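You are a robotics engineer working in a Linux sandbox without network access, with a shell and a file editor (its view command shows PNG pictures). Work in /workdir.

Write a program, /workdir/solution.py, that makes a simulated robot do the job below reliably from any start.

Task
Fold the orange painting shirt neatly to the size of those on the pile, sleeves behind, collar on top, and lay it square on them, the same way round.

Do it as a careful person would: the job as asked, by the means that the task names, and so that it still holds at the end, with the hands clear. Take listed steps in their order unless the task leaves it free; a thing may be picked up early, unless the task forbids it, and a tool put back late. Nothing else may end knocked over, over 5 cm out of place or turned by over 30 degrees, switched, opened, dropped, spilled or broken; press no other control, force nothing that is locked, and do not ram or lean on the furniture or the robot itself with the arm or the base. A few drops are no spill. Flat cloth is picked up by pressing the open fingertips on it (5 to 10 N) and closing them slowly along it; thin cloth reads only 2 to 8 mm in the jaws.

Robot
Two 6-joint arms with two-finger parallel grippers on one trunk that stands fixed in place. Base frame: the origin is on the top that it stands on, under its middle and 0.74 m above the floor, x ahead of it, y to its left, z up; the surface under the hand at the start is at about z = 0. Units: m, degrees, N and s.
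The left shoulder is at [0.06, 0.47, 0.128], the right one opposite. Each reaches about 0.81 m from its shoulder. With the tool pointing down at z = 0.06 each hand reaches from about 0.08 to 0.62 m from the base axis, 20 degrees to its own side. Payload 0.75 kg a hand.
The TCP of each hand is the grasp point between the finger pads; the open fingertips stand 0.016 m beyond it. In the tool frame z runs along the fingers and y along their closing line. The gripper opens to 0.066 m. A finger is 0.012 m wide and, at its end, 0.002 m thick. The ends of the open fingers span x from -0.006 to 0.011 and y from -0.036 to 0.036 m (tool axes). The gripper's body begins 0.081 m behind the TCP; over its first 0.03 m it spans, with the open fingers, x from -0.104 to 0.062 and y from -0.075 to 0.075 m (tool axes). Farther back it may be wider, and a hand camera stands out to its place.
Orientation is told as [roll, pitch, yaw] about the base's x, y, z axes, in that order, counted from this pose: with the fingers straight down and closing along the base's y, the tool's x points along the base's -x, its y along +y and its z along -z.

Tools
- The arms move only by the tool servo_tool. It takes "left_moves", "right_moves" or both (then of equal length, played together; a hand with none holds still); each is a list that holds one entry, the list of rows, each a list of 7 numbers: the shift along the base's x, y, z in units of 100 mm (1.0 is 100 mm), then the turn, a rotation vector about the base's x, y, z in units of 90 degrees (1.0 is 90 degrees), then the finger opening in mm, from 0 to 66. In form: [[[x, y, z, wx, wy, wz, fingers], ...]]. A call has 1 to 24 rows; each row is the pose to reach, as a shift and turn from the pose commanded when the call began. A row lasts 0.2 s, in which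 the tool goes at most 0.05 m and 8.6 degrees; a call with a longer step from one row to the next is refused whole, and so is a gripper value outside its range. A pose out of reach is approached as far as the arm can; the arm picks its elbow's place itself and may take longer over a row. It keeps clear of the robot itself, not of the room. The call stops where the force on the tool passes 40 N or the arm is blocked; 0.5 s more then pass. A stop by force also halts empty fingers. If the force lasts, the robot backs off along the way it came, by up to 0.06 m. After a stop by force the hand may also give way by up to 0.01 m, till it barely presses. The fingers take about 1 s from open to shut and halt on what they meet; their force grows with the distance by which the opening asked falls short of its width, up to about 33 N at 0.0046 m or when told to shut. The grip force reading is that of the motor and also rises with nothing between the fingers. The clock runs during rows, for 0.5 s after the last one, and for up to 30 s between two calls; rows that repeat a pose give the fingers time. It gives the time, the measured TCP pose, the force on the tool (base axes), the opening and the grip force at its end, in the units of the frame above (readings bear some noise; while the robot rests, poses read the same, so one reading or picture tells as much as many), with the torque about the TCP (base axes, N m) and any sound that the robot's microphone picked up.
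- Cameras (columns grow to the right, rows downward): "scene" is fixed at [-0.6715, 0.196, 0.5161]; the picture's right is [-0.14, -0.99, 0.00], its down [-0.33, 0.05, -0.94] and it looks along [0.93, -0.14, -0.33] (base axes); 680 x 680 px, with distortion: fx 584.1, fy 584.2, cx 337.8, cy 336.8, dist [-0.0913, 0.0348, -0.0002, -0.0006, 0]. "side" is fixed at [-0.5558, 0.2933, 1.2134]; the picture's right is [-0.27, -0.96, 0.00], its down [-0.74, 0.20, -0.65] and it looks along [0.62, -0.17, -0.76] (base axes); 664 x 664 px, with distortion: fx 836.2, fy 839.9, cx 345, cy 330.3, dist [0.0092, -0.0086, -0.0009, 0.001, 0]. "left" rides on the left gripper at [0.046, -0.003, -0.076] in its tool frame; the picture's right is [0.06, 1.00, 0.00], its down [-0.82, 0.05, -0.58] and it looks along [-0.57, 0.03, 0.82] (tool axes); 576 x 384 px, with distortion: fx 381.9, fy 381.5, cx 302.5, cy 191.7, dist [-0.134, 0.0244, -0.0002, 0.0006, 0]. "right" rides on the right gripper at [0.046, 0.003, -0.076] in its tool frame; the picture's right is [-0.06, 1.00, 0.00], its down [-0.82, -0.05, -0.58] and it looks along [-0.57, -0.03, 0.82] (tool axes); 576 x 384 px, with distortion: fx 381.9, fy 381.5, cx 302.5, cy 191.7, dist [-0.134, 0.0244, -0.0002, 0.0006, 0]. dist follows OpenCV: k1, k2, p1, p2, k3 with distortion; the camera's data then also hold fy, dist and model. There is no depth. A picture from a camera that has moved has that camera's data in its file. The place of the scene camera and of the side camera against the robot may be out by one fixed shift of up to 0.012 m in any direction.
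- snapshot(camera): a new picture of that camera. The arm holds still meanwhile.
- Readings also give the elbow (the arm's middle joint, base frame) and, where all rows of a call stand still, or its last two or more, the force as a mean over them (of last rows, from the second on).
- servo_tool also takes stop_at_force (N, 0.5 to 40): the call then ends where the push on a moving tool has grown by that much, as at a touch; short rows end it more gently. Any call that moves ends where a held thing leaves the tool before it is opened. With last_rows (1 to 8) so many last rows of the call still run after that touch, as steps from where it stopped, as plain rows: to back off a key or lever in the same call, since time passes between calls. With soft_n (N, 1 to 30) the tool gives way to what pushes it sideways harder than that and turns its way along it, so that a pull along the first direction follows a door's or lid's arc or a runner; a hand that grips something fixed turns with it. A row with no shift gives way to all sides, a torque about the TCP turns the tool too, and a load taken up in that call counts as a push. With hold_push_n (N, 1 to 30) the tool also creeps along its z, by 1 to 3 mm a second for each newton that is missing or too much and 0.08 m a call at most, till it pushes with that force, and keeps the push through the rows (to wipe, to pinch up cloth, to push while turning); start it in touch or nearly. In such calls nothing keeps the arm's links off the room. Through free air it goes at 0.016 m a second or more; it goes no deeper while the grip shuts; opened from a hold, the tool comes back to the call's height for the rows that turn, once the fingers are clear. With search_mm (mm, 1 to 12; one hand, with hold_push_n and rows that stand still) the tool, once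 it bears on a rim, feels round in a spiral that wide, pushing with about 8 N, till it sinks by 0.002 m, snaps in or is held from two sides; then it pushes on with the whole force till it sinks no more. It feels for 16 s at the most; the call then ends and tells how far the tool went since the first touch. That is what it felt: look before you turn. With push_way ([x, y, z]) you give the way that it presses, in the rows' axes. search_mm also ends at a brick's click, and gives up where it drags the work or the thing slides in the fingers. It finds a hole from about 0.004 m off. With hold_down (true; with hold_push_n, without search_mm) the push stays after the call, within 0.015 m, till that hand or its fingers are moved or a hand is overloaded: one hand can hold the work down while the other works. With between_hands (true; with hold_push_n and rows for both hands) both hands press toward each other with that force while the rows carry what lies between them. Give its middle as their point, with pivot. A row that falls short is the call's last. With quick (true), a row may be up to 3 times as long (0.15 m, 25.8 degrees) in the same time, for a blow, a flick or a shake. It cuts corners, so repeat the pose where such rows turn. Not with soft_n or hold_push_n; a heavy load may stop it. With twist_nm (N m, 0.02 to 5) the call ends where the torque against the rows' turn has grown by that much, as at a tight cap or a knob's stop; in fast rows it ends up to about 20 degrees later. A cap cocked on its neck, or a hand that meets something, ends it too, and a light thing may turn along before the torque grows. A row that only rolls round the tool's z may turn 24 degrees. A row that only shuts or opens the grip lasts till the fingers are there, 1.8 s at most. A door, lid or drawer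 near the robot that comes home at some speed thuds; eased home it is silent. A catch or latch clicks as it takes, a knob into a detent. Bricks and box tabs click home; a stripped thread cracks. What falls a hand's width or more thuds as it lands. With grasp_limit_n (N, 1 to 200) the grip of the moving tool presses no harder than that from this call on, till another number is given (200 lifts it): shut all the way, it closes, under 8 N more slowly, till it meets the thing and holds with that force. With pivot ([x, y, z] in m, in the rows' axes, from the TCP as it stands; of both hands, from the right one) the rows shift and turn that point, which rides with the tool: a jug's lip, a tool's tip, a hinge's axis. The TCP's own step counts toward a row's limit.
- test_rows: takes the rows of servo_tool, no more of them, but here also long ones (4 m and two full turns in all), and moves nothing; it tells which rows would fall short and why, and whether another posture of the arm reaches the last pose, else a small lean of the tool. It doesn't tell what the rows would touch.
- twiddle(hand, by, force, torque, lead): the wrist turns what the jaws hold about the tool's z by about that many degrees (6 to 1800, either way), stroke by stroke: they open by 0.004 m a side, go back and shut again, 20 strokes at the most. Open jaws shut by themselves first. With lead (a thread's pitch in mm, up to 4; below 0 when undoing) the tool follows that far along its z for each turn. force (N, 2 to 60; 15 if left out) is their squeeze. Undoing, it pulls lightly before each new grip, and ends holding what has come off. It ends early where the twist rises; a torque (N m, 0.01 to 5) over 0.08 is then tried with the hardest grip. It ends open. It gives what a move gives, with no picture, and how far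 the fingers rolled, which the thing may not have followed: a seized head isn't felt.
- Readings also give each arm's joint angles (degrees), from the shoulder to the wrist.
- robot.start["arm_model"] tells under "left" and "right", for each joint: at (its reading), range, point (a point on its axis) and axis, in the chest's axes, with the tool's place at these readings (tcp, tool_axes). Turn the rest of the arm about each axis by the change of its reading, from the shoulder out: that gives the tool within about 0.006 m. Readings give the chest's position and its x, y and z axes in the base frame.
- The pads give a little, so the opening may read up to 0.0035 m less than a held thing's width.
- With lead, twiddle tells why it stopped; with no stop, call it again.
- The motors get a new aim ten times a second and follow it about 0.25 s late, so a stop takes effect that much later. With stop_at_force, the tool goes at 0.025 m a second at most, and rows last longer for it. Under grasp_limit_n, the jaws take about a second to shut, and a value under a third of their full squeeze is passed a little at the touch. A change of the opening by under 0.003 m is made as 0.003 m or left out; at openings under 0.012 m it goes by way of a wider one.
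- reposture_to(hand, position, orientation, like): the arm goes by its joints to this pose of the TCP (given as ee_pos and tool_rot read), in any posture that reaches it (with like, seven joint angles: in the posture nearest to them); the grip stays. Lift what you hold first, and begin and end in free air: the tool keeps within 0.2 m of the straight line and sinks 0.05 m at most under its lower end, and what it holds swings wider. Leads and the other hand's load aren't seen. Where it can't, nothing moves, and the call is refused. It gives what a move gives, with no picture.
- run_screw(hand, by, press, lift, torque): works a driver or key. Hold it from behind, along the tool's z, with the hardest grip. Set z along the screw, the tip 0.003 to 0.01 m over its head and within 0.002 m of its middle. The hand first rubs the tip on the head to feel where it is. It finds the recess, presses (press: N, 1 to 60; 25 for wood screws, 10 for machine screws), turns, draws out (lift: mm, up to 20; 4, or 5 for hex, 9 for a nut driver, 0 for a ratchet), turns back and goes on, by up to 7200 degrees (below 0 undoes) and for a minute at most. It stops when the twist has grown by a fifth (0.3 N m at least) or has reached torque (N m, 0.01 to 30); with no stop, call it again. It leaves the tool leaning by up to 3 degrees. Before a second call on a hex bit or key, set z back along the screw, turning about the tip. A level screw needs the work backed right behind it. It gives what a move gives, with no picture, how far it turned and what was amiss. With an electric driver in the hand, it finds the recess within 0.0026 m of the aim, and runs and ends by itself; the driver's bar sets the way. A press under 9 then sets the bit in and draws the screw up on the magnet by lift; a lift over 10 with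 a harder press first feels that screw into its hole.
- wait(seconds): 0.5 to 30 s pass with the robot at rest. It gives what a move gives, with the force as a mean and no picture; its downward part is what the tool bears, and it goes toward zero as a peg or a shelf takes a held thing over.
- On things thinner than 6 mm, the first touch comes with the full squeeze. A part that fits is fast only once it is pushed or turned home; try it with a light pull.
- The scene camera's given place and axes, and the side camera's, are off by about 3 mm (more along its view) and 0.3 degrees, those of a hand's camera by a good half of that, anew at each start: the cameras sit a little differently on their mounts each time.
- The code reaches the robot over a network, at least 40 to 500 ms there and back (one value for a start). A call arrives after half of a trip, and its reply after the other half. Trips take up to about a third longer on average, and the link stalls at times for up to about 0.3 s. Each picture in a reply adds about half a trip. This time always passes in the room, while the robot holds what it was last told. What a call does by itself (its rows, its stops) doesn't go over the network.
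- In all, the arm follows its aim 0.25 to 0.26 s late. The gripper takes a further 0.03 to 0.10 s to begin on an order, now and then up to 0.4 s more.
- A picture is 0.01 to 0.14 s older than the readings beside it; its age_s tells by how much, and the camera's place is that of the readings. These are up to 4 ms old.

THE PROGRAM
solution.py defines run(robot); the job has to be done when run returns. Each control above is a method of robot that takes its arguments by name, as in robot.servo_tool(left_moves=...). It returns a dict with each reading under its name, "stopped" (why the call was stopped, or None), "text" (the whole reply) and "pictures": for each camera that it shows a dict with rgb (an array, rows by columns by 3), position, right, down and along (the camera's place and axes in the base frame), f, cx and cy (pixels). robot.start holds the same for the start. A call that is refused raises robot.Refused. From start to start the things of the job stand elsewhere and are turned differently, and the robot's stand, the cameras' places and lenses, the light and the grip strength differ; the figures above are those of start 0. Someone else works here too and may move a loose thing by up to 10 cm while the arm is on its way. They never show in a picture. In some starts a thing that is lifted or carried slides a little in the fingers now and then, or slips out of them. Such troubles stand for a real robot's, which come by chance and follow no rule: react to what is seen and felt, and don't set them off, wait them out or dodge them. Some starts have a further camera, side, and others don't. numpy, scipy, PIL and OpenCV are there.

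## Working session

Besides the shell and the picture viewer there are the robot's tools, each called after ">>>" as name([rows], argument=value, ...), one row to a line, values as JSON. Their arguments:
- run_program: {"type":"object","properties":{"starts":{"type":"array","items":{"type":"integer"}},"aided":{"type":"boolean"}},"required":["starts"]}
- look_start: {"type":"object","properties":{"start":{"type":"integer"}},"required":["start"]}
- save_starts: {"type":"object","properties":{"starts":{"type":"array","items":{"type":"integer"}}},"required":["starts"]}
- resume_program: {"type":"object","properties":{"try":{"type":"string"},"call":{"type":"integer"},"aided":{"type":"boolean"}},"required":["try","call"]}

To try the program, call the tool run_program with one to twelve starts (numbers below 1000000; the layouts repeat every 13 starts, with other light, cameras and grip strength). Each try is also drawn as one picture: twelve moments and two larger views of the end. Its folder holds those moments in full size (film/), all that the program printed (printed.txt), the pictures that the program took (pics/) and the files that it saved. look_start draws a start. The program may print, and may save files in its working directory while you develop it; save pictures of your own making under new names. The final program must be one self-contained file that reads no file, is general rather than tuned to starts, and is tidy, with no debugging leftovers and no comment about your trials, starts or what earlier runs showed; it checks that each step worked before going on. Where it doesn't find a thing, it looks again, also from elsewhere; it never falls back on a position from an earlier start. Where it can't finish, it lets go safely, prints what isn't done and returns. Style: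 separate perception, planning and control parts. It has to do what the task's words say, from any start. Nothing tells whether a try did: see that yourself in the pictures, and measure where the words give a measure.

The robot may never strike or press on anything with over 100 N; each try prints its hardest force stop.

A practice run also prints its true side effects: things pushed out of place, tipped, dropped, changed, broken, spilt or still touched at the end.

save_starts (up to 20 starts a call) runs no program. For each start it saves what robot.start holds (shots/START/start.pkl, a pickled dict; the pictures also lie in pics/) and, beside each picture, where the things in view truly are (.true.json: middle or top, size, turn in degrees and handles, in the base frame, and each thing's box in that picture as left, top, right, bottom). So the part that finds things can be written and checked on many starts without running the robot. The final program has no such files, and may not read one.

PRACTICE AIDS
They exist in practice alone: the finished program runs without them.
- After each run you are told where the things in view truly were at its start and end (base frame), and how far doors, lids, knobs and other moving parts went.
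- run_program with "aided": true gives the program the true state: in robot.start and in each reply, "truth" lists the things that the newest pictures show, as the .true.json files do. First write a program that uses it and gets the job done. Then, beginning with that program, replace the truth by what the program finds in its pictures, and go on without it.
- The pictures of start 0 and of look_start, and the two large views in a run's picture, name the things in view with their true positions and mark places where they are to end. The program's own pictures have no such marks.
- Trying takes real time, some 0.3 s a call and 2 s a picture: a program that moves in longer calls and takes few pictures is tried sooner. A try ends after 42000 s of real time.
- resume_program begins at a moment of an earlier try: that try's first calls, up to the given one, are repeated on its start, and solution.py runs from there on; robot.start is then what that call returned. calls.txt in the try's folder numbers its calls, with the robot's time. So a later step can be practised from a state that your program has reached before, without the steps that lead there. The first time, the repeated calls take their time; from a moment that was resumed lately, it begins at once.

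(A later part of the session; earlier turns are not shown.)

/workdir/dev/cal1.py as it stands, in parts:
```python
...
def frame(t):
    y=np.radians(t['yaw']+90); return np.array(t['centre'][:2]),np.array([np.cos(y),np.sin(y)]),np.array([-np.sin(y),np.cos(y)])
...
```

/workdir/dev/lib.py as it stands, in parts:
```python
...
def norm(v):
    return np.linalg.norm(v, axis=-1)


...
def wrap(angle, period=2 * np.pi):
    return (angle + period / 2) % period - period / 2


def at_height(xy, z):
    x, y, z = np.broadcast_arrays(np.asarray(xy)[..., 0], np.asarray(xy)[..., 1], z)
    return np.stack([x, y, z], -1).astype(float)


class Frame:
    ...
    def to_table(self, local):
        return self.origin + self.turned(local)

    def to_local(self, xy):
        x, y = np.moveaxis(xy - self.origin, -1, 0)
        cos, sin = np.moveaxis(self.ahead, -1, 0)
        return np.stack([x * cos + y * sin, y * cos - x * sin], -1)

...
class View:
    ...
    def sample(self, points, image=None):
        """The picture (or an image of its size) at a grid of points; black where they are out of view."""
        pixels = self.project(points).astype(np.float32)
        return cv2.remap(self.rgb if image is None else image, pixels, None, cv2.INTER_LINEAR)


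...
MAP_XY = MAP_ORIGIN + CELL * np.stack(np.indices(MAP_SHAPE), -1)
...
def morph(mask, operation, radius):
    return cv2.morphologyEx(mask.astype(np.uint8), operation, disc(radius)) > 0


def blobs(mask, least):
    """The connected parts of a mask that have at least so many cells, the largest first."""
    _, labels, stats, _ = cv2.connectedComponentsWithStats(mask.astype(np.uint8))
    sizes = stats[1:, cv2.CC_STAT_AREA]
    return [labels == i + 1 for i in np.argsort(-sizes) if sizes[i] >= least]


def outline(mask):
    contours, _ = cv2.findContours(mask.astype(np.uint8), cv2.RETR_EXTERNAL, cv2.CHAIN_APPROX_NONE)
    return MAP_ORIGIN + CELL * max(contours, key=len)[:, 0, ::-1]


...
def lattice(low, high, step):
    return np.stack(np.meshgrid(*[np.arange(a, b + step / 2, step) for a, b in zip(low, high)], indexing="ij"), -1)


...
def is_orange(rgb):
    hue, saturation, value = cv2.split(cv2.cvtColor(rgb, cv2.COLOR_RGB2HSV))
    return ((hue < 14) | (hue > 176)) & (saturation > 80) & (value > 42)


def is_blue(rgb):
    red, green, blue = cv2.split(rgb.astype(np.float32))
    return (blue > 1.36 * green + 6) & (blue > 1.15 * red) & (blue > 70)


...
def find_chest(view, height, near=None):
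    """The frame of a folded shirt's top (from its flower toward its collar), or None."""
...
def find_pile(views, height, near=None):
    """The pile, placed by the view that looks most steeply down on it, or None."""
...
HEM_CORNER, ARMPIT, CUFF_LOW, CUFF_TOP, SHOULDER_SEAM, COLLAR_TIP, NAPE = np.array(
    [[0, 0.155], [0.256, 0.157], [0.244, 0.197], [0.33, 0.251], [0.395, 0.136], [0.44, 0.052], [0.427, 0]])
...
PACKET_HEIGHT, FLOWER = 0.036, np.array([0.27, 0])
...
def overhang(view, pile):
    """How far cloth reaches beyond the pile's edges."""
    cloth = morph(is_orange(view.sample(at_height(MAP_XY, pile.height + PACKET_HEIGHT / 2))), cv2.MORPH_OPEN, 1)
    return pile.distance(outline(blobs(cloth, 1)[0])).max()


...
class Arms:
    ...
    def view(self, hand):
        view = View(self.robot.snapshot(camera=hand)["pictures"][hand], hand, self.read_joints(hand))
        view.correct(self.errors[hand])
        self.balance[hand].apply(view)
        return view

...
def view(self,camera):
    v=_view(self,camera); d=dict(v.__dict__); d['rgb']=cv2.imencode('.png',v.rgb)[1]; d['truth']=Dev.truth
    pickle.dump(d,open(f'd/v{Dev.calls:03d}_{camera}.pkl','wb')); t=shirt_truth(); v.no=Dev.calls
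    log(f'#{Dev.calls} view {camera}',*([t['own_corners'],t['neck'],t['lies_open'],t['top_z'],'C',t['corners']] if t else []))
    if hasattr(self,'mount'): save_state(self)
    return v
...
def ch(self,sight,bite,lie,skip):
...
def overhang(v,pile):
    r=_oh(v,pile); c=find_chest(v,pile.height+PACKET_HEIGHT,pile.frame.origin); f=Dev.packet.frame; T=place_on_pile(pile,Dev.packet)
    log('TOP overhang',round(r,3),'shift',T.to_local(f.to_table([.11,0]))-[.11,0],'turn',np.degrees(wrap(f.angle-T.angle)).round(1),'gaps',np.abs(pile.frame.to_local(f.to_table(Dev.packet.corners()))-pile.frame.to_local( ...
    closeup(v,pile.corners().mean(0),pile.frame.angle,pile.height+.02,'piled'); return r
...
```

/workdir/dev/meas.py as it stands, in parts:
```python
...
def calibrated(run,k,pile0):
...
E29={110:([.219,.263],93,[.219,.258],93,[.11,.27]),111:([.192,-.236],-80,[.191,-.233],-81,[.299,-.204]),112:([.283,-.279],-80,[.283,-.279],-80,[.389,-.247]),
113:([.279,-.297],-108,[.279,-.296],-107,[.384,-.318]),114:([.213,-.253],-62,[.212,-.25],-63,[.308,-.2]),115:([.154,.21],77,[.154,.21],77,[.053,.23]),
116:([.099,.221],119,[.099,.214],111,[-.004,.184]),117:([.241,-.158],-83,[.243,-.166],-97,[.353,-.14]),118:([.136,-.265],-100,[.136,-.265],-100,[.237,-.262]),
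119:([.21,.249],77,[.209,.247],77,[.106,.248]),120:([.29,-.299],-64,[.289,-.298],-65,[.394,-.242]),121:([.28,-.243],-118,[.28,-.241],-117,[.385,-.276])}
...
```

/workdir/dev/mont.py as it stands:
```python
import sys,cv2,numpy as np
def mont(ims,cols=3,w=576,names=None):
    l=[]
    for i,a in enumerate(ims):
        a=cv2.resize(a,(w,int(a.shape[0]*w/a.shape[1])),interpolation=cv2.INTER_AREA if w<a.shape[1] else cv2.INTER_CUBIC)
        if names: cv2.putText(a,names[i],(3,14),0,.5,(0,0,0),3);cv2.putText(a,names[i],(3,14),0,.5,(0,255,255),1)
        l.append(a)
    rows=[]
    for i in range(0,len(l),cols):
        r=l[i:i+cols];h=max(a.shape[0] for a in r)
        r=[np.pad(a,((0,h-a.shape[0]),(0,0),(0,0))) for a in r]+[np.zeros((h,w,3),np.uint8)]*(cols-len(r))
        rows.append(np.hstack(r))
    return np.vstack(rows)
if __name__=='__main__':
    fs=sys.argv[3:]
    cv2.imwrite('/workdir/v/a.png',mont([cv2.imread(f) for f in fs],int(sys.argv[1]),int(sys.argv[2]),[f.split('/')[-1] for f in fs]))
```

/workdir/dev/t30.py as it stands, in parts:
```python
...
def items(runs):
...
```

```bash
cd /workdir/dev; P=../runs/029_start117/pics; Q=../runs/029_start116/pics; ./py mont.py 4 480 $P/350_left.png $P/352_right.png $P/361_left.png $P/369_left.png $P/370_right.png $P/373_right.png $P/375_left.png $P/377_right.png $Q/196_right.png $Q/198_left.png $Q/207_left.png $Q/209_left.png $Q/218_left.png $Q/219_right.png $Q/222_left.png $Q/224_left.png; sed -n 1,266p ../src/20_reach.py | grep -n -A42 '^class Room'
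```

```text
12:class Room:
13-    """What the arms must keep clear of: the mast, their own bases, the table, the walls and the pile.
14-
15-    The caution widens the berth round the robot's own parts after a move has fallen short.
16-    """
17-
18-    def __init__(self, wall_behind=-0.2, wall_ahead=0.56, pile=None):
19-        self.wall_ahead, self.wall_behind, self.pile, self.caution = wall_ahead, wall_behind, pile, 0.0
20-
21-    def floor(self, xy):
22-        """How high the fingertips have to stay so as not to push the pile."""
23-        return (self.pile.height + 0.012) * np.clip((0.035 - self.pile.distance(xy)) / 0.02, 0, 1)
24-
25-    def gap_to_pile(self, tracks):
26-        """How near the grippers' bodies and the forearms come to the pile on these tracks."""
27-        balls = np.concatenate([arm_balls(hand, q) for hand, q in tracks.items()])[:, 2:]
28-        apart = np.maximum([self.pile.distance(balls[..., :2]), balls[..., 2] - self.pile.height], 0)
29-        return (np.hypot(*apart) - BALL_RADII[2:]).min()
30-
31-    def gap(self, hand, q, opening=0.066):
32-        def beside(axis, radius, top):
33-            return np.hypot(np.maximum(norm(balls[..., :2] - axis) - radius, 0), np.maximum(z - top, 0))
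34-
35-        balls, foot = arm_balls(hand, q, opening), SHOULDER[hand][:2]
36-        x, y, z = np.moveaxis(balls, -1, 0)
37-        pole = np.hypot(x + 0.3 * np.clip(z - 0.08, 0, 0.5) - 0.07 * (z > 0.58), y)
38-        robot = np.min([pole - np.interp(z - BALL_RADII, [0.52, 0.6], [0.04, 0.07]), beside(0, MAST_FOOT, 0.08),
39-                        beside(foot, ARM_FOOT + 0.012, 0.1), beside(foot, 0.07, 0.19)], 0) - self.caution
40-        table = np.where(np.arange(len(BALL_RADII)) < 2, 1, z - 0.015)
41-        walls = np.minimum(self.wall_ahead - x, x - self.wall_behind) - 0.005
42-        return (np.minimum(robot, np.minimum(table, walls)) - BALL_RADII).min(-1)
43-
44-
45-def camera_postures(view, places, along, room):
46-    """Postures that put the hand's camera at such places, looking along such ways; with its places and axes."""
47-    right = unit(np.cross(along, [1.0, 0, 0]))
48-    spins = turn(2, np.radians(np.arange(0, 360, 20)))
49-    cameras = (np.stack([right, np.cross(along, right), along], -1)[:, None] @ spins).reshape(-1, 3, 3)
50-    places = np.repeat(places, len(spins), 0)
51-    axes = cameras @ view.mount[1].T
52-    q, possible = joints_for(view.hand, places - axes @ view.mount[0], axes)
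53-    possible &= (np.abs(q[:, 3]) < np.radians(60)) & (q[:, 4] > np.radians(25)) & (q[:, 2] > np.radians(33))
54-    possible[possible] = room.gap(view.hand, q[possible]) > 0.025
```

View /workdir/v/a.png

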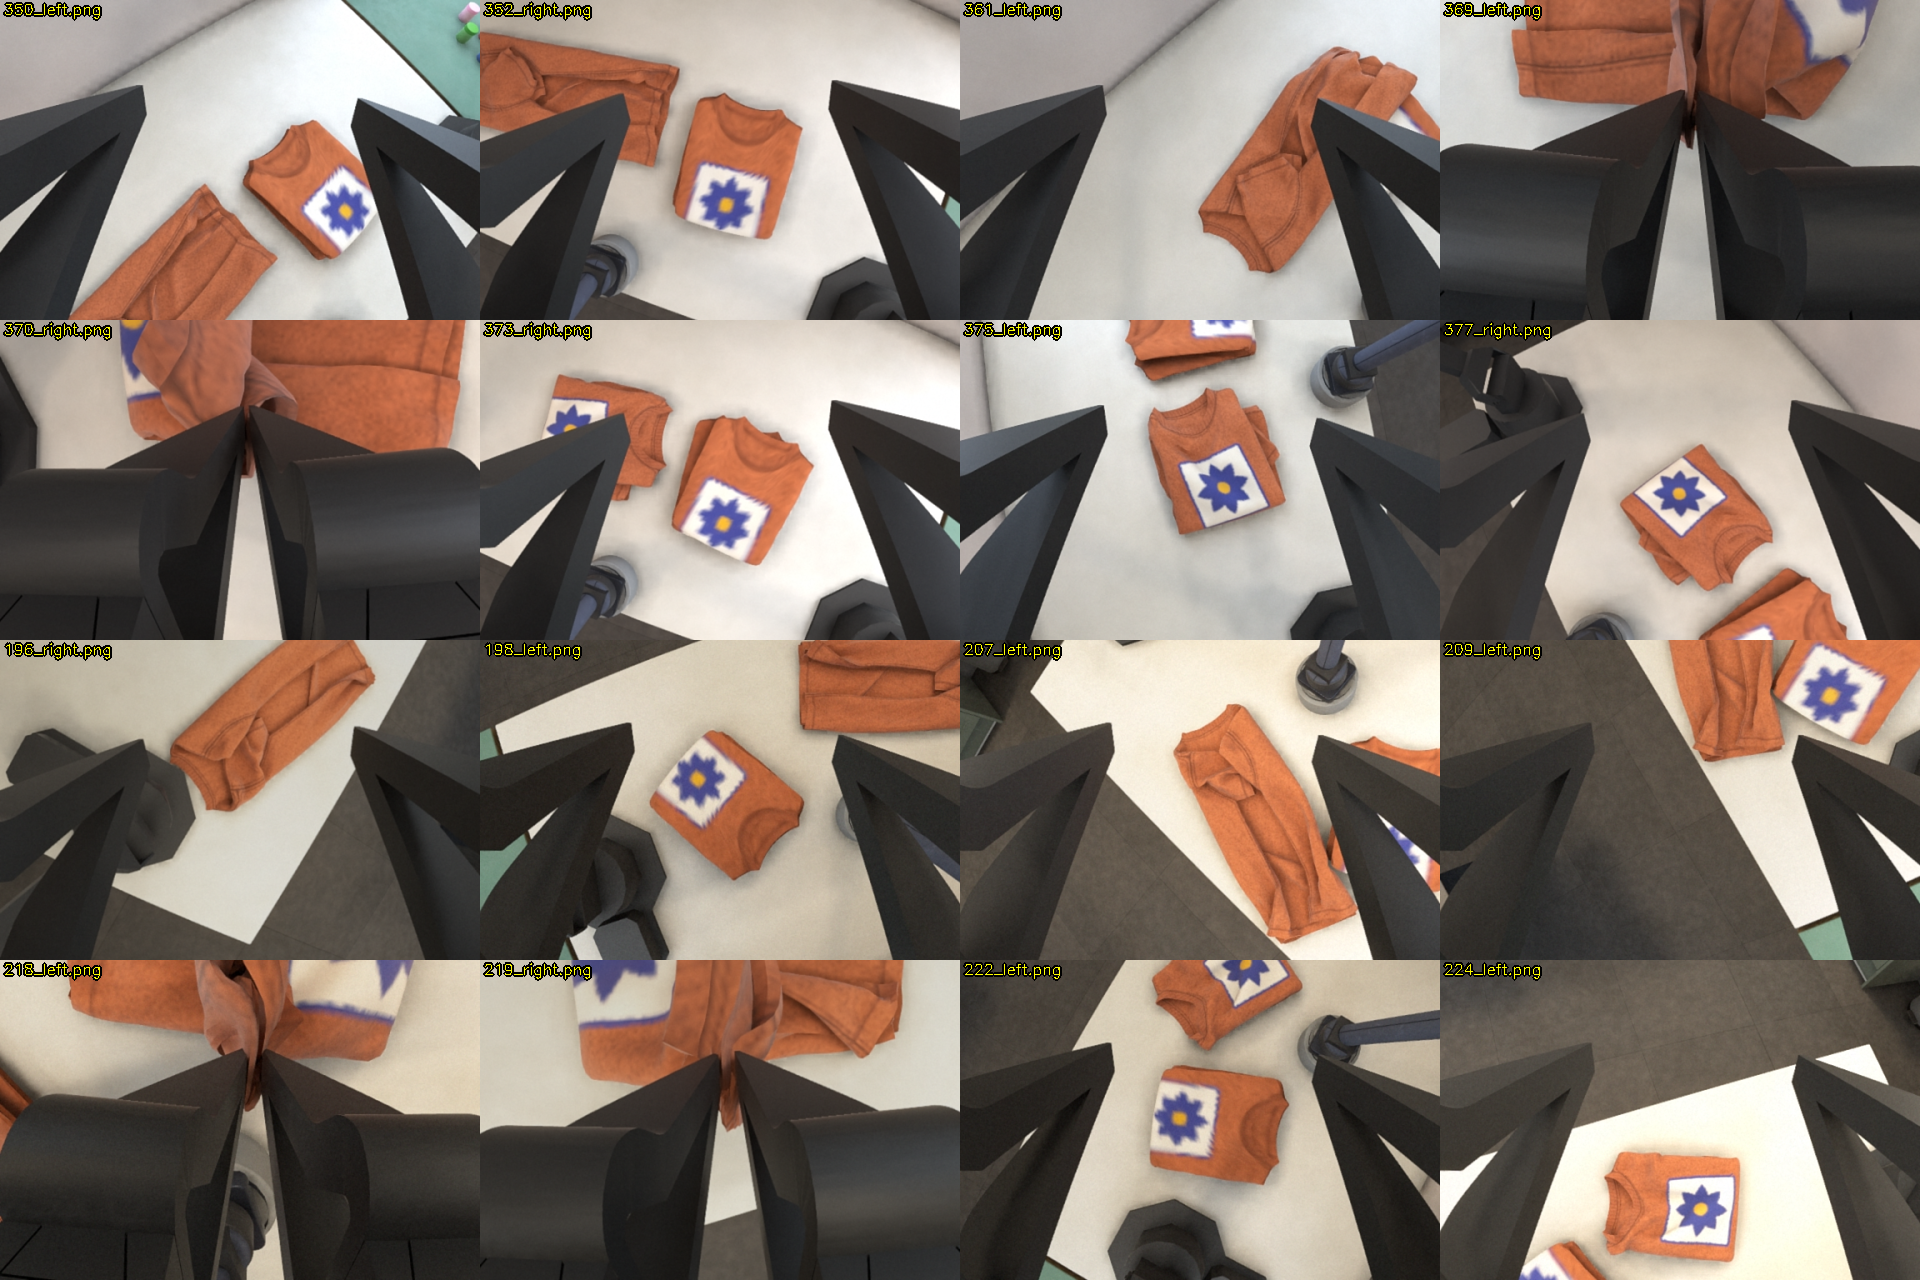

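```bash
cd /workdir; ls runs | grep -E '^02[5-8]' | tr '\n' ' '; echo; grep -h STACKED runs/02[78]_start*/log.txt | cut -c1-420 | head -40; cat dev/x9.py | head -120
```

```text
025_start0 025_start1 025_start2 026_start102 026_start103 026_start105 026_start106 026_start109 026_start91 026_start92 026_start93 026_start94 026_start95 026_start96 026_start97 027_start100 027_start101 027_start104 027_start107 027_start108 027_start200 027_start201 027_start206 027_start207 027_start210 027_start98 027_start99 028_start202 028_start203 028_start204 028_start205 028_start208 028_start209 028_start211 028_start212 028_start213 028_start214 028_start219 028_start220 
STACKED 26 {'name': 'orange painting shirt', 'centre': [0.274, -0.29, 0.055], 'corners': [[0.159, -0.355, 0.062], [0.357, -0.404, 0.053], [0.399, -0.221, 0.045], [0.201, -0.17, 0.051]], 'top_z': 0.081, 'own_corners': [[0.341, -0.283, 0.05], [0.341, -0.329, 0.049], [0.31, -0.267, 0.052], [0.3, -0.323, 0.058]], 'lies_open': 0.28, 'neck': [0.386, -0.315, 0.043]}
STACKED 13 {'name': 'orange painting shirt', 'centre': [0.201, -0.262, 0.054], 'corners': [[0.074, -0.207, 0.053], [0.159, -0.39, 0.061], [0.343, -0.286, 0.059], [0.26, -0.127, 0.052]], 'top_z': 0.077, 'own_corners': [[0.271, -0.186, 0.046], [0.295, -0.263, 0.048], [0.204, -0.261, 0.046], [0.182, -0.261, 0.048]], 'lies_open': 0.31, 'neck': [0.305, -0.201, 0.043]}
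STACKED 13 {'name': 'orange painting shirt', 'centre': [0.206, -0.255, 0.055], 'corners': [[0.08, -0.212, 0.064], [0.175, -0.388, 0.051], [0.346, -0.28, 0.065], [0.259, -0.124, 0.057]], 'top_z': 0.081, 'own_corners': [[0.241, -0.139, 0.057], [0.308, -0.277, 0.046], [0.22, -0.21, 0.047], [0.191, -0.259, 0.052]], 'lies_open': 0.29, 'neck': [0.309, -0.201, 0.043]}
STACKED 29 {'name': 'orange painting shirt', 'centre': [0.291, -0.298, 0.056], 'corners': [[0.161, -0.27, 0.054], [0.267, -0.425, 0.06], [0.428, -0.328, 0.046], [0.342, -0.178, 0.05]], 'top_z': 0.085, 'own_corners': [[0.344, -0.248, 0.049], [0.387, -0.296, 0.048], [0.302, -0.278, 0.046], [0.328, -0.322, 0.063]], 'lies_open': 0.27, 'neck': [0.385, -0.24, 0.043]}
STACKED 27 {'name': 'orange painting shirt', 'centre': [0.273, -0.241, 0.055], 'corners': [[0.148, -0.29, 0.05], [0.329, -0.369, 0.045], [0.413, -0.197, 0.05], [0.232, -0.11, 0.062]], 'top_z': 0.084, 'own_corners': [[0.346, -0.235, 0.049], [0.326, -0.302, 0.048], [0.244, -0.342, 0.055], [0.292, -0.253, 0.046]], 'lies_open': 0.31, 'neck': [0.381, -0.299, 0.043]}
STACKED 14 {'name': 'orange painting shirt', 'centre': [0.226, 0.267, 0.055], 'corners': [[0.332, 0.181, 0.063], [0.312, 0.367, 0.064], [0.103, 0.343, 0.055], [0.124, 0.172, 0.058]], 'top_z': 0.083, 'own_corners': [[0.149, 0.234, 0.046], [0.164, 0.285, 0.05], [0.204, 0.253, 0.053], [0.209, 0.268, 0.058]], 'lies_open': 0.29, 'neck': [0.108, 0.261, 0.043]}
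STACKED 30 {'name': 'orange painting shirt', 'centre': [0.173, 0.216, 0.055], 'corners': [[0.265, 0.116, 0.053], [0.266, 0.316, 0.057], [0.065, 0.313, 0.056], [0.051, 0.152, 0.046]], 'top_z': 0.081, 'own_corners': [[0.088, 0.152, 0.048], [0.091, 0.269, 0.049], [0.165, 0.193, 0.057], [0.22, 0.192, 0.047]], 'lies_open': 0.29, 'neck': [0.053, 0.227, 0.043]}
STACKED 18 {'name': 'orange painting shirt', 'centre': [0.219, 0.246, 0.055], 'corners': [[0.333, 0.321, 0.061], [0.141, 0.362, 0.054], [0.098, 0.19, 0.048], [0.3, 0.135, 0.052]], 'top_z': 0.084, 'own_corners': [[0.155, 0.229, 0.049], [0.187, 0.286, 0.055], [0.172, 0.223, 0.066], [0.16, 0.265, 0.049]], 'lies_open': 0.27, 'neck': [0.113, 0.272, 0.043]}
STACKED 32 {'name': 'orange painting shirt', 'centre': [0.286, -0.299, 0.055], 'corners': [[0.166, -0.227, 0.053], [0.22, -0.419, 0.06], [0.416, -0.357, 0.047], [0.367, -0.181, 0.048]], 'top_z': 0.085, 'own_corners': [[0.343, -0.252, 0.048], [0.363, -0.322, 0.047], [0.302, -0.259, 0.056], [0.317, -0.336, 0.056]], 'lies_open': 0.29, 'neck': [0.395, -0.259, 0.043]}
STACKED 10 {'name': 'orange painting shirt', 'centre': [0.169, -0.235, 0.053], 'corners': [[0.066, -0.156, 0.055], [0.096, -0.353, 0.058], [0.303, -0.293, 0.047], [0.256, -0.119, 0.053]], 'top_z': 0.074, 'own_corners': [[0.234, -0.187, 0.049], [0.242, -0.277, 0.047], [0.218, -0.289, 0.051], [0.119, -0.18, 0.057]], 'lies_open': 0.31, 'neck': [0.288, -0.191, 0.043]}
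STACKED 25 {'name': 'orange painting shirt', 'centre': [0.269, -0.274, 0.052], 'corners': [[0.158, -0.198, 0.047], [0.191, -0.379, 0.06], [0.393, -0.336, 0.045], [0.359, -0.153, 0.045]], 'top_z': 0.077, 'own_corners': [[0.334, -0.233, 0.05], [0.35, -0.296, 0.05], [0.277, -0.243, 0.047], [0.321, -0.311, 0.055]], 'lies_open': 0.29, 'neck': [0.382, -0.234, 0.043]}
STACKED 15 {'name': 'orange painting shirt', 'centre': [0.272, -0.286, 0.053], 'corners': [[0.149, -0.344, 0.049], [0.367, -0.394, 0.05], [0.403, -0.226, 0.041], [0.211, -0.165, 0.044]], 'top_z': 0.072, 'own_corners': [[0.349, -0.265, 0.053], [0.335, -0.337, 0.049], [0.28, -0.273, 0.046], [0.295, -0.338, 0.055]], 'lies_open': 0.29, 'neck': [0.388, -0.311, 0.045]}
STACKED 11 {'name': 'orange painting shirt', 'centre': [0.199, -0.249, 0.054], 'corners': [[0.07, -0.209, 0.063], [0.163, -0.379, 0.059], [0.34, -0.289, 0.053], [0.259, -0.115, 0.045]], 'top_z': 0.077, 'own_corners': [[0.245, -0.165, 0.044], [0.271, -0.264, 0.047], [0.259, -0.293, 0.055], [0.214, -0.255, 0.046]], 'lies_open': 0.31, 'neck': [0.303, -0.197, 0.043]}
STACKED 15 {'name': 'orange painting shirt', 'centre': [0.198, -0.25, 0.052], 'corners': [[0.074, -0.2, 0.052], [0.149, -0.379, 0.055], [0.328, -0.28, 0.05], [0.264, -0.115, 0.04]], 'top_z': 0.073, 'own_corners': [[0.24, -0.152, 0.048], [0.283, -0.292, 0.051], [0.227, -0.269, 0.046], [0.251, -0.269, 0.054]], 'lies_open': 0.3, 'neck': [0.286, -0.186, 0.043]}
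STACKED 16 {'name': 'orange painting shirt', 'centre': [0.12, -0.259, 0.053], 'corners': [[0.008, -0.335, 0.053], [0.228, -0.35, 0.056], [0.239, -0.177, 0.052], [0.04, -0.148, 0.052]], 'top_z': 0.07, 'own_corners': [[0.195, -0.185, 0.049], [0.174, -0.346, 0.049], [0.164, -0.286, 0.049], [0.141, -0.299, 0.058]], 'lies_open': 0.31, 'neck': [0.234, -0.264, 0.043]}
STACKED 22 {'name': 'orange painting shirt', 'centre': [0.287, -0.292, 0.053], 'corners': [[0.158, -0.262, 0.052], [0.256, -0.417, 0.049], [0.427, -0.311, 0.05], [0.345, -0.16, 0.036]], 'top_z': 0.073, 'own_corners': [[0.332, -0.251, 0.048], [0.368, -0.299, 0.047], [0.314, -0.274, 0.049], [0.33, -0.324, 0.056]], 'lies_open': 0.29, 'neck': [0.387, -0.233, 0.042]}
LIMIT=9500
STARTS=[202,203,204,205,208,209,211,212,213,214,219,220]
def measure(self,tag):
    pile=self.bench.pile; packet=Dev.packet
    chest,view=self.chest_on(pile.corners(), pile.height + PACKET_HEIGHT, pile.frame.origin)
    if chest is None: log('IRON',tag,'no chest'); return False
    packet.follow(chest); t=shirt_truth(); T=place_on_pile(pile,packet); ext=None
    if t:
        C=T.to_local(np.array(t['corners'])[:,:2]); C=C[np.argsort(C[:,0])]; ext=(np.r_[C[:2,0].mean(),C[2:,0].mean(),np.sort(C[:2,1]),np.sort(C[2:,1]),T.to_local(np.array(t['neck'][:2]))]*1e3).round().astype(int)
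    P=max([x for x in Dev.truth or [] if 'folded' in x['name']],key=lambda x:x['centre'][2],default=None)
    log('IRON',tag,'pile',P and (P['centre'][:2],P['yaw']),f'#{Dev.calls}','z',t and round((t['top_z']-.042)*1e3),'rip',round(_rp(view,chest,pile.height+PACKET_HEIGHT),2),'kept',round(packet.collar_kept(view,chest,pile.height),2),'over',round(_oh(view,pile)*1e3),'ext',ext,'flower',(T.to_local(chest.origin)*1e3).round(),round(np.degrees(wrap(chest.angle-T.angle)),1))
    closeup(view,pile.corners().mean(0),pile.frame.angle,pile.height+.02,'iron'+tag); return True
_sm=Job.smooth
def smooth(self):
    global SMOOTHING_STROKE,SMOOTHING_STATIONS
    if not measure(self,'0'): return
    Dev.n=getattr(Dev,'n',STARTS.index(start_no()) if start_no() in STARTS else 0)+1
    SMOOTHING_STROKE=(.012,.028)[Dev.n%2]
    for st in (.06,.14):
        SMOOTHING_STATIONS=(st,); _sm(self)
        if not measure(self,f'{st*1e3:.0f}s{SMOOTHING_STROKE*1e3:.0f}'): break
Job.smooth=smooth
_pr=Arms.press
def pr(self,move,push,*a):
    try: return _pr(self,move,push,*a)
    finally:
        o=self.reply
        if push==3: log('PRESS',round(move.cost,2),*[f"{h[0]} lean {np.degrees(np.arccos(-tool_pose(h,self.posture[h])[1][2,2])):.0f} z {1e3*(self.tip(h,True)[2]-self.room.pile.height):.0f} off {1e3*norm(self.tip(h,True)[:2]-s):.0f} F {o[h+'_wrist_force']}" for h,s in zip(move.hands,move.starts)],o['stopped'] or '')
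Arms.press=pr
_stack=Job.stack
def stack(self,*a):
    try: _stack(self,*a)
    except Trouble as e:
        if self.stacked and not any(self.arms.holds(h) for h in HANDS):
            log('REJECTED',e)
            with contextlib.suppress(Trouble):
                oblique(self,self.bench.pile.corners().mean(0),self.bench.pile.height+.02,'obBAD')
        raise
    pile=self.bench.pile; log('STACKED',self.moves,shirt_truth())
    try: oblique(self,pile.corners().mean(0),pile.height+.02,'ob')
    except Trouble as e: log('dev trouble',e)
    if time.time()-Dev.t0<LIMIT-3500 and 'fake' not in os.getcwd(): self.moves=0; raise Trouble('again')
Job.stack=stack
_ns=neck_seam
def neck_seam(*a): r=_ns(*a); log('SEAM',round(r,3)); return r
_rp=ripple
def ripple(*a): r=_rp(*a); log('RIPPLE',round(r,2)); return r
_ck=Packet.collar_kept
def ck(*a): r=_ck(*a); log('KEPT',round(r,2)); return r
Packet.collar_kept=ck
```

```bash
cd /workdir; sed -n 1,189p src/10_seeing.py | grep -n -A14 -E '^def (is_orange|is_blue|find_flower)'; sed -n 55,120p src/20_reach.py; ls -t dev/t*.py | head -8
```

```text
88:def is_orange(rgb):
89-    hue, saturation, value = cv2.split(cv2.cvtColor(rgb, cv2.COLOR_RGB2HSV))
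90-    return ((hue < 14) | (hue > 176)) & (saturation > 80) & (value > 42)
91-
92-
93:def is_blue(rgb):
94-    red, green, blue = cv2.split(rgb.astype(np.float32))
95-    return (blue > 1.36 * green + 6) & (blue > 1.15 * red) & (blue > 70)
96-
97-
98-def clear_of_fingers(view):
99-    """Where the picture is not covered by the open fingers of its own hand (255), with a rim of zeros."""
100-    mask = np.zeros(view.rgb.shape[:2], np.uint8)
101-    mask[3:-3, 3:-3] = 255
102-    for finger in ([(0, 124), (184, 85), (190, 130), (92, 384), (0, 384)],
103-                   [(576, 145), (428, 100), (417, 144), (494, 384), (576, 384)]):
104-        corners = np.array(finger)
105-        if view.hand == "right":
106-            corners[:, 0] = 606 - corners[:, 0]
107-            corners[corners[:, 0] == 30] += (-30, 9)
--
112:def find_flower(view, height, near=None):
113-    """The middle of the largest whole flower print on the plane at that height, or None."""
114-    rgb = view.sample(at_height(MAP_XY, height))
115-    for petals in blobs(is_blue(rgb), 300):
116-        heart = ndimage.binary_fill_holes(petals) & ~petals
117-        warmth = np.clip(rgb[..., 0].astype(float) - rgb[..., 2], 0, None)[heart]
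118-        if petals.sum() > 3500 or (warmth > 40).sum() < 12:
119-            continue
120-        middle = np.average(MAP_XY[heart], axis=0, weights=warmth)
121-        if norm(middle - MAP_XY[petals].mean(0)) < 0.012 and (near is None or norm(middle - near) < 0.16):
122-            return middle
123-    return None
124-
125-
126-def print_marks(views, flower):
    return q[possible], places[possible], cameras[possible]


def calibration_postures(view, flower, room, seed):
    """Postures on the hand's own side that look at the print from all round, in the order of the wrist's roll."""
    side = SIDE[view.hand]
    places = lattice([0.1, -0.1, 0.22], [0.45, 0.45, 0.57], 0.05).reshape(-1, 3) * [1, side, 1]
    q, places, _ = camera_postures(view, places, unit(flower - places), room)
    own_side = (side * arm_balls(view.hand, q)[..., 1] - BALL_RADII).min(-1) > 0.03
    easy = (q[:, 0] > np.radians(-40)) & (q[:, 0] < np.radians(100)) & (q[:, 2] < np.radians(145))
    steepness = np.where(own_side & easy, unit(places - flower)[:, 2], 0)
    q = q[steepness > min(0.55, 0.8 * steepness.max())]
    scaled = q * [2, 2, 1.5, 1.5, 1.5, 0.7]
    chosen = [np.random.default_rng(seed).integers(len(q))]
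    while len(chosen) < 8:
        chosen.append(np.argmax(norm(scaled[:, None] - scaled[chosen]).min(1)))
    return sorted(q[chosen], key=lambda posture: posture[5])


class Lookouts:
    """The postures from which a hand's camera looks down on the table while the other arm is parked."""

    def __init__(self, view, room):
        self.view, self.clear = copy.copy(view), clear_of_fingers(view)
        spots = lattice([0.04, -0.07], [0.46, 0.42], 0.07).reshape(-1, 2) * [1, SIDE[view.hand]]
        places = np.vstack([at_height(spots, height) for height in (0.44, 0.56)])
        ways = unit(at_height(np.vstack([[0, 0], 0.35 * heading(np.arange(6) * np.pi / 3)]), -1))
        q, places, axes = camera_postures(
            view, np.repeat(places, len(ways), 0), np.tile(ways, (len(places), 1)), room)
        pair = {view.hand: q, OTHER[view.hand]: PARKED}
        free = gap_between_arms(pair["left"], pair["right"]) > 0.08
        self.q, self.view.position, self.view.axes = q[free], places[free, None], axes[free]

    def best(self, points, now, used):
        """The posture that sees most of the points most steeply and is unlike those used, with its worth."""
        columns, rows = np.moveaxis(self.view.project(points).astype(int), -1, 0)
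        seen = self.clear[rows.clip(0, self.clear.shape[0] - 1), columns.clip(0, self.clear.shape[1] - 1)] > 0
        steepness = unit(self.view.position - points)[..., 2]
        worth = (seen * np.where(steepness > 0.81, steepness, 0.3 * steepness)).mean(1)
        worth -= 0.01 * np.abs(self.q - now).max(1)
        for posture in used:
            worth -= np.abs(self.q - posture).max(1) < 0.3
        return worth.max(), self.q[np.argmax(worth)]


def joint_ramp(start, end):
    """Rows, by hand, that go straight in the joints at the pace of free moves."""
    count = 1
    for hand in HANDS:
        tcp, axes = tool_pose(hand, np.linspace(start[hand], end[hand], 13))
        count = max(count, 12 * norm(np.diff(tcp, axis=0)).max() / 0.085,
                    12 * norm(turn_between(axes[:-1], axes[1:])).max() / np.radians(21))
    return {hand: np.linspace(start[hand], end[hand], int(np.ceil(count)) + 1)[1:] for hand in HANDS}


def free_route(start, goal, room, fixed=()):
    """Rows from one pair of postures to another that keep clear of everything; fixed hands stay put."""
    def margins(postures):
        gaps = [gap_between_arms(postures["left"], postures["right"]) - 0.04]
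        for hand, q in postures.items():
            gaps += [room.gap(hand, q) - 0.015, arm_balls(hand, q)[..., 2] - BALL_RADII - 0.09]
        return np.array([np.min(gap) for gap in gaps])

    def drawn_back(hand, share, amount, swinging):
        q = start[hand] + share * (goal[hand] - start[hand])
        swing = swinging * (np.minimum(q[0], PARKED[0]) - q[0])
dev/t52.py
dev/t51.py
dev/t50.py
dev/t49.py
dev/t48.py
dev/t47.py
dev/t46.py
dev/t45.py
```

```bash
cd /workdir/dev; cat > t53.py <<'E'
from meas import *
def rear_bend(view,chest,height):
    local=lattice([-0.1,-0.08],[0.0,0.08],0.001)
    rgb=view.sample(at_height(chest.to_table(local),height))
    cloth=morph(is_orange(rgb)|is_blue(rgb),cv2.MORPH_OPEN,1)
    lanes=np.nonzero(cloth.any(0))[0]
    ends=local[cloth.argmax(0)[lanes],lanes]
    return ends
ims=[]
for k,(p0,y0,p1,y1,nape) in E29.items():
    fs,get,fl,n=calibrated(29,k,np.array(p0))
    V=[get(f) for f in fs[2:28]]
    pile=find_pile(V,fl[2],fl[:2])
    for f in fs[-2:-8:-1]:
        v=get(f); c=find_chest(v,fl[2],fl[:2])
        if v.hand==get(fs[-1]).hand and c and norm(c.origin-fl[:2])<.04: pile.frame=c; break
    v=get(fs[-1]); ch=find_chest(v,pile.height+PACKET_HEIGHT,pile.frame.origin)
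    cloth=morph(is_orange(v.sample(at_height(MAP_XY,pile.height+PACKET_HEIGHT/2))),cv2.MORPH_OPEN,1)
    rim=pile.frame.to_local(outline(blobs(cloth,1)[0]))
    lo,hi=rim.min(0),rim.max(0); N=pile.frame.to_local(ch.to_table(NAPE-FLOWER))
    e=rear_bend(v,ch,pile.height+PACKET_HEIGHT/2); fit=np.polyfit(e[:,1],e[:,0],1); res=e[:,0]-np.polyval(fit,e[:,1])
    r=lambda a:np.round(np.array(a)*1e3).astype(int).tolist()
    print(k,'pile',r([pile.tail,pile.width,pile.height]),'over',r(overhang(v,pile)),'rear,right,front,left',r([-pile.tail-lo[0],-pile.width/2-lo[1],hi[0]-.18,hi[1]-pile.width/2]),'spread',r(hi-lo-[pile.length,pile.width]),'nape',r(N),'flower',r(pile.frame.to_local(ch.origin)),f'turn {np.degrees(wrap(ch.angle-pile.frame.angle)):.1f} bend {1e3*np.ptp(res):.1f} std {1e3*res.std():.1f} rear {1e3*fit[1]:.0f}')
E
timeout 550 ./py t53.py
```

```text
Traceback (most recent call last):
  File "/workdir/dev/t53.py", line 23, in <module>
    print(k,'pile',r([pile.tail,pile.width,pile.height]),'over',r(overhang(v,pile)),'rear,right,front,left',r([-pile.tail-lo[0],-pile.width/2-lo[1],hi[0]-.18,hi[1]-pile.width/2]),'spread',r(hi-lo-[pile.length,pile.width]),'nape',r(N),'flower',r(pile.frame.to_local(ch.origin)),f'turn {np.degrees(wrap(ch.angle-pile.frame.angle)):.1f} bend {1e3*np.ptp(res):.1f} std {1e3*res.std():.1f} rear {1e3*fit[1]:.0f}')
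                                                                  ~~~~~~~~^^^^^^^^
  File "/workdir/dev/lib.py", line 2409, in overhang
    r=_oh(v,pile); c=find_chest(v,pile.height+PACKET_HEIGHT,pile.frame.origin); f=Dev.packet.frame; T=place_on_pile(pile,Dev.packet)
                                                                                  ^^^^^^^^^^
AttributeError: type object 'Dev' has no attribute 'packet'
```

```bash
cd /workdir; grep -H -E '^(IRON|REJECTED)' runs/028_start*/log.txt | sed 's/runs.028_start//; s/.log.txt:/ /' | cut -c1-200 | head -80; sed -n 1,60p dev/hooks.py | cut -c1-220
```

```text
202 IRON 0 pile ([0.192, -0.234], -80.0) #162 z 46 rip 1.03 kept 0.89 over 15 ext [   3  208 -105   90  -71   94  215   26] flower [ 61. -10.] 6.7
202 IRON 60s28 pile ([0.192, -0.234], -80.0) #170 z 31 rip 0.73 kept 1.08 over 11 ext [  2 211 -98 102 -70  93 216  27] flower [61. -1.] 4.4
202 IRON 140s28 pile ([0.192, -0.234], -80.0) #178 z 32 rip 0.52 kept 1.27 over 16 ext [  2 206 -97 102 -74 105 217  29] flower [61.  3.] 5.7
202 IRON 0 pile ([0.192, -0.233], -80.0) #343 z 39 rip 0.8 kept 0.99 over 8 ext [  3 208 -95 103 -76  97 216  22] flower [61.  5.] 6.2
202 IRON 60s12 pile ([0.191, -0.231], -81.0) #351 z 32 rip 0.61 kept 1.04 over 18 ext [  1 208 -88 113 -76  96 216  22] flower [60. 10.] 2.3
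202 IRON 140s12 pile ([0.191, -0.231], -81.0) #359 z 31 rip 0.6 kept 1.01 over 19 ext [  1 210 -88 113 -76  98 218  22] flower [60. 11.] 2.6
202 REJECTED the shirt does not lie square on the pile
203 IRON 0 pile ([0.283, -0.279], -80.0) #190 z 48 rip 0.72 kept 1.23 over 24 ext [  5 199 -59 123 -94 104 214  21] flower [70. 16.] 0.9
203 IRON 60s12 pile ([0.283, -0.279], -80.0) #198 z 45 rip 0.58 kept 1.18 over 23 ext [  6 201 -53 123 -95 103 215  21] flower [69. 22.] -2.0
203 IRON 140s12 pile ([0.283, -0.279], -80.0) #206 z 45 rip 0.59 kept 1.2 over 25 ext [  8 201 -62 123 -91 108 214  24] flower [69. 26.] -0.4
203 REJECTED the shirt does not lie square on the pile
203 IRON 0 pile ([0.283, -0.279], -80.0) #365 z 44 rip 0.87 kept 1.29 over 10 ext [  3 203 -82 101 -77 103 211  19] flower [65. 12.] 0.8
203 IRON 60s28 pile ([0.283, -0.279], -80.0) #373 z 35 rip 0.69 kept 1.32 over 9 ext [ -3 205 -82 102 -80 100 209  16] flower [64. 14.] -0.9
203 IRON 140s28 pile ([0.283, -0.279], -80.0) #381 z 35 rip 0.54 kept 1.42 over 13 ext [ -2 204 -81 102 -82 104 212  20] flower [64. 17.] 0.7
204 IRON 0 pile ([0.279, -0.297], -108.0) #223 z 42 rip 1.72 kept 1.05 over 9 ext [ 15 218 -85 105 -74 102 228  15] flower [73. -0.] 3.1
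204 IRON 60s28 pile ([0.279, -0.297], -108.0) #231 z 37 rip 0.94 kept 1.14 over 10 ext [ 12 219 -84 106 -73 103 226  17] flower [73.  2.] 2.8
204 IRON 140s28 pile ([0.279, -0.297], -108.0) #239 z 30 rip 0.64 kept 1.24 over 12 ext [ 12 224 -84 106 -65 106 227  20] flower [74.  1.] 3.0
205 IRON 0 pile ([0.213, -0.251], -62.0) #197 z 44 rip 0.78 kept 0.94 over 8 ext [  7 206 -87  99 -92  97 211   5] flower [71. -8.] 1.7
205 IRON 60s12 pile ([0.212, -0.25], -63.0) #205 z 36 rip 0.68 kept 0.83 over 13 ext [  6 209 -89 106 -92  96 211   5] flower [72. -1.] -1.7
205 IRON 140s12 pile ([0.212, -0.25], -63.0) #213 z 35 rip 0.51 kept 1.15 over 17 ext [  7 211 -86 107 -93  98 217   5] flower [73.  2.] -1.1
205 IRON 0 pile ([0.213, -0.248], -65.0) #414 z 43 rip 0.91 kept 0.65 over 11 ext [  9 205 -94 102 -79 102 198  25] flower [78.  5.] -0.8
205 IRON 60s28 pile ([0.213, -0.248], -65.0) #422 z 36 rip 0.72 kept 0.86 over 11 ext [  3 207 -87 106 -79 100 199  23] flower [76. 14.] -3.4
205 IRON 140s28 pile ([0.213, -0.248], -65.0) #430 z 31 rip 0.63 kept 0.98 over 14 ext [  5 211 -87 107 -76 100 207  27] flower [77. 17.] -2.0
208 IRON 0 pile ([0.233, -0.187], -104.0) #310 z 38 rip 0.68 kept 1.17 over 23 ext [   8  214 -109  100  -90   95  227   14] flower [66. -9.] 6.8
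208 IRON 60s28 pile ([0.233, -0.187], -104.0) #318 z 33 rip 0.83 kept 1.14 over 23 ext [   6  214 -105  104  -88   94  226   16] flower [64. -4.] 4.8
208 IRON 140s28 pile ([0.233, -0.187], -104.0) #326 z 30 rip 0.57 kept 1.21 over 23 ext [   4  213 -105  104  -89   96  222   16] flower [62. -4.] 5.0
208 REJECTED the shirt does not lie square on the pile
209 IRON 0 pile ([0.136, -0.265], -100.0) #234 z 39 rip 1.27 kept 0.68 over 11 ext [  8 214 -92  99 -75  93 210  11] flower [67.  5.] 2.3
209 IRON 60s12 pile ([0.136, -0.265], -100.0) #242 z 34 rip 1.04 kept 0.91 over 15 ext [  6 214 -91  99 -71  98 211  14] flower [67. 11.] 4.6
209 IRON 140s12 pile ([0.136, -0.265], -100.0) #250 z 28 rip 0.63 kept 0.93 over 16 ext [  5 215 -91  99 -71 102 216  15] flower [69. 11.] 6.4
209 IRON 0 pile ([0.136, -0.265], -100.0) #412 z 46 rip 1.62 kept 0.52 over 15 ext [ 14 213 -79 106 -71  95 206  19] flower [65.  9.] -4.9
209 IRON 60s28 pile ([0.135, -0.259], -101.0) #420 z 41 rip 0.99 kept 0.63 over 24 ext [ 12 207 -64 113 -69 106 207  22] flower [62. 27.] -3.5
209 IRON 140s28 pile ([0.135, -0.259], -101.0) #428 z 32 rip 0.97 kept 0.92 over 28 ext [ 14 210 -64 117 -63 112 217  28] flower [63. 29.] -0.7
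209 REJECTED the shirt does not lie square on the pile
211 IRON 0 pile ([0.289, -0.297], -63.0) #318 z 40 rip 0.87 kept 0.9 over 9 ext [ 16 220 -90  88 -78  95 223   9] flower [74.  1.] 8.2
211 IRON 60s28 pile ([0.289, -0.297], -64.0) #326 z 35 rip 0.8 kept 0.87 over 9 ext [ 17 222 -91  92 -76  96 223  11] flower [76.  6.] 2.5
211 IRON 140s28 pile ([0.289, -0.297], -64.0) #334 z 31 rip 0.72 kept 0.96 over 11 ext [ 17 224 -90  93 -74  98 226  14] flower [75. 11.] 3.7
219 IRON 0 pile ([0.153, 0.206], 78.0) #252 z 41 rip 0.72 kept 0.97 over 11 ext [ 10 213 -83 103 -91  93 221 -12] flower [74.  6.] -0.4
219 IRON 60s28 pile ([0.153, 0.206], 78.0) #260 z 36 rip 0.68 kept 0.87 over 16 ext [  8 213 -84 102 -84  96 220  -8] flower [72.  8.] 1.4
219 IRON 140s28 pile ([0.153, 0.206], 78.0) #268 z 34 rip 0.5 kept 0.99 over 22 ext [  7 216 -83 103 -74 108 222   3] flower [72. 10.] 3.6
219 REJECTED the shirt does not lie square on the pile

# ---------------- dev hooks
import pickle, time, os, re, traceback
np.set_printoptions(precision=4, suppress=True, linewidth=220)
class Dev:
    calls=0; truth=None; state={}; f=None; t0=time.time()
def log(*a):
    if Dev.f is None: Dev.f=open('log.txt','a')
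    print(*a,file=Dev.f,flush=True)
def shirt_truth():
    return next((t for t in Dev.truth or [] if 'painting' in t['name']),None)
def start_no(): return int(re.search(r'start(\d+)',os.getcwd()).group(1))
class Proxy:
    def __init__(s,r): s.r=r; s.start=r.start; s.Refused=r.Refused; Dev.truth=r.start.get('truth')
    def __getattr__(s,n):
        def f(**k):
            o=getattr(s.r,n)(**k); Dev.calls+=1
            if o.get('truth') and any('painting' in t['name'] for t in o['truth']): Dev.truth=o['truth']
            return o
        return f
def save_state(arms):
    d={k:v for k,v in arms.__dict__.items() if k not in('robot','room')}; d['room']={**arms.room.__dict__,'pile':None}
    pickle.dump((d,Dev.state),open(f'd/st{Dev.calls:03d}.pkl','wb'))
def load_arms(robot,path):
    d,Dev.state=pickle.load(open(path,'rb')); a=Arms.__new__(Arms); a.__dict__.update(d); a.room=Room(); a.room.__dict__.update(d['room']); a.robot=robot
    casts=d.get('balance',{}); a.balance={h:WhiteBalance() for h in HANDS}
    for h,c in casts.items(): a.balance[h].casts=c
    Dev.calls=int(re.search(r'st(\d+)\.pkl',path).group(1)); return a
_send,_view=Arms.send,Arms.view
def send(self,tracks,openings,quick):
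    try: _send(self,tracks,openings,quick)
    finally:
        o=self.reply
        x=[l for l in o['text'].split('\n') if not l.startswith(('left_','right_','clock','chest','left joints','right joints'))]
        for h in tracks:
            log(f"#{Dev.calls} t={o['clock']:.1f} r={time.time()-Dev.t0:.0f} {h[0]} n={len(tracks[h])}{'q' if quick else ''} tip",self.tip(h).round(3),'err',((self.tip(h,True)-self.tip(h))*1e3).round(1),'q',np.degrees(se
        save_state(self)
def view(self,camera):
    v=_view(self,camera); d=dict(v.__dict__); d['rgb']=cv2.imencode('.png',v.rgb)[1]; d['truth']=Dev.truth
    pickle.dump(d,open(f'd/v{Dev.calls:03d}_{camera}.pkl','wb')); t=shirt_truth(); v.no=Dev.calls
    log(f'#{Dev.calls} view {camera}',*([t['own_corners'],t['neck'],t['lies_open'],t['top_z'],'C',t['corners']] if t else []))
    if hasattr(self,'mount'): save_state(self)
    return v
Arms.send,Arms.view=send,view
def show(rgb,name,marks=(),polys=()):
    a=cv2.resize(rgb,None,fx=2,fy=2,interpolation=cv2.INTER_LINEAR)
    for p in polys: cv2.polylines(a,[np.int32(to_cells(p)[:,::-1]*2+1)],True,(0,255,0),1)
    for m in marks: cv2.circle(a,tuple(np.int32(to_cells(m)[::-1]*2+1).tolist()),4,(0,255,255),-1)
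    cv2.imwrite(f'm{Dev.calls:03d}_{name}.jpg',a[::-1,::-1,::-1])
def lie_polys(lie):
    m=lie.depth(MAP_XY)>0
    P=lie.place(around(PATTERN,.004))
    for f in lie.folds: P=np.where(f.beyond(P)[:,None]>0,f.mirror(P),P)
    return [P]
def draw(rgb,marks=(),polys=(),cloth=None,half=.33,z=2):
    a=cv2.resize(rgb,None,fx=z,fy=z,interpolation=cv2.INTER_LINEAR)
    for p in polys: cv2.polylines(a,[np.int32(to_cells(p)[:,::-1]*z+z/2)],True,(0,255,0),1)
    for m in marks: cv2.circle(a,tuple(np.int32(to_cells(m)[::-1]*z+z/2).tolist()),4,(0,255,255),-1)
    if cloth is not None:
        P=MAP_XY[cloth]; c=np.int32(to_cells((P.min(0)+P.max(0))/2)*z); n=int(half/CELL*z)
```

```bash
cd /workdir; cat dev/build.sh; cp -r src src_029; dev/build.sh; cmp solution.py dev/final_029.py && echo same; cp solution.py dev/lib.py; cd dev; timeout 550 ./py t53.py
```

```text
#!/bin/bash
cd /workdir
if [ $# = 0 ]; then cat src/*.py > solution.py; else cat src/*.py dev/hooks.py "$@" > solution.py; fi
cat src/*.py dev/hooks.py > dev/lib.py
python3 -m py_compile solution.py && echo built; date
built
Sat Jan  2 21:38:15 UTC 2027
same
110 pile [47, 180, 35] over 21 rear,right,front,left [-2, 21, 6, 4] spread [4, 25] nape [175, -3] flower [18, 6] turn -3.4 bend 61.6 std 17.5 rear -34
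111 pile [49, 182, 36] over 9 rear,right,front,left [-4, -4, 6, 9] spread [3, 5] nape [171, 9] flower [14, 5] turn 1.5 bend 60.1 std 17.0 rear -35
112 pile [46, 186, 36] over 7 rear,right,front,left [-6, 2, 7, 2] spread [1, 4] nape [176, 4] flower [19, 0] turn 1.5 bend 72.3 std 17.5 rear -35
113 pile [49, 184, 36] over 16 rear,right,front,left [2, 16, 3, 3] spread [5, 19] nape [169, 2] flower [12, -10] turn 4.2 bend 62.0 std 17.6 rear -37
114 pile [47, 180, 38] over 20 rear,right,front,left [-3, 8, 3, 20] spread [0, 27] nape [180, 2] flower [23, -2] turn 1.2 bend 62.4 std 14.2 rear -59
115 pile [49, 180, 38] over 12 rear,right,front,left [-1, 11, 1, 12] spread [0, 23] nape [181, 9] flower [24, 4] turn 1.9 bend 5.4 std 1.5 rear -70
116 pile [47, 180, 34] over 12 rear,right,front,left [7, 12, 8, 6] spread [14, 19] nape [183, -7] flower [27, 11] turn -6.6 bend 11.0 std 1.7 rear -72
117 pile [47, 180, 37] over 22 rear,right,front,left [-7, 22, 10, 21] spread [4, 43] nape [183, 28] flower [30, -5] turn 12.2 bend 63.4 std 16.1 rear -58
118 pile [47, 185, 36] over 15 rear,right,front,left [3, 15, -3, 8] spread [0, 23] nape [168, 4] flower [12, -7] turn 4.3 bend 18.9 std 4.6 rear -64
119 pile [47, 180, 35] over 9 rear,right,front,left [7, 7, 8, 9] spread [15, 16] nape [173, 19] flower [17, 3] turn 5.8 bend 66.3 std 16.2 rear -63
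120 pile [45, 180, 34] over 14 rear,right,front,left [-6, 10, 14, 5] spread [8, 15] nape [186, 5] flower [30, -8] turn 4.5 bend 64.5 std 21.5 rear -53
121 pile [49, 183, 36] over 14 rear,right,front,left [1, 14, 10, 7] spread [11, 20] nape [179, 6] flower [23, -7] turn 4.7 bend 44.3 std 6.8 rear -70
```

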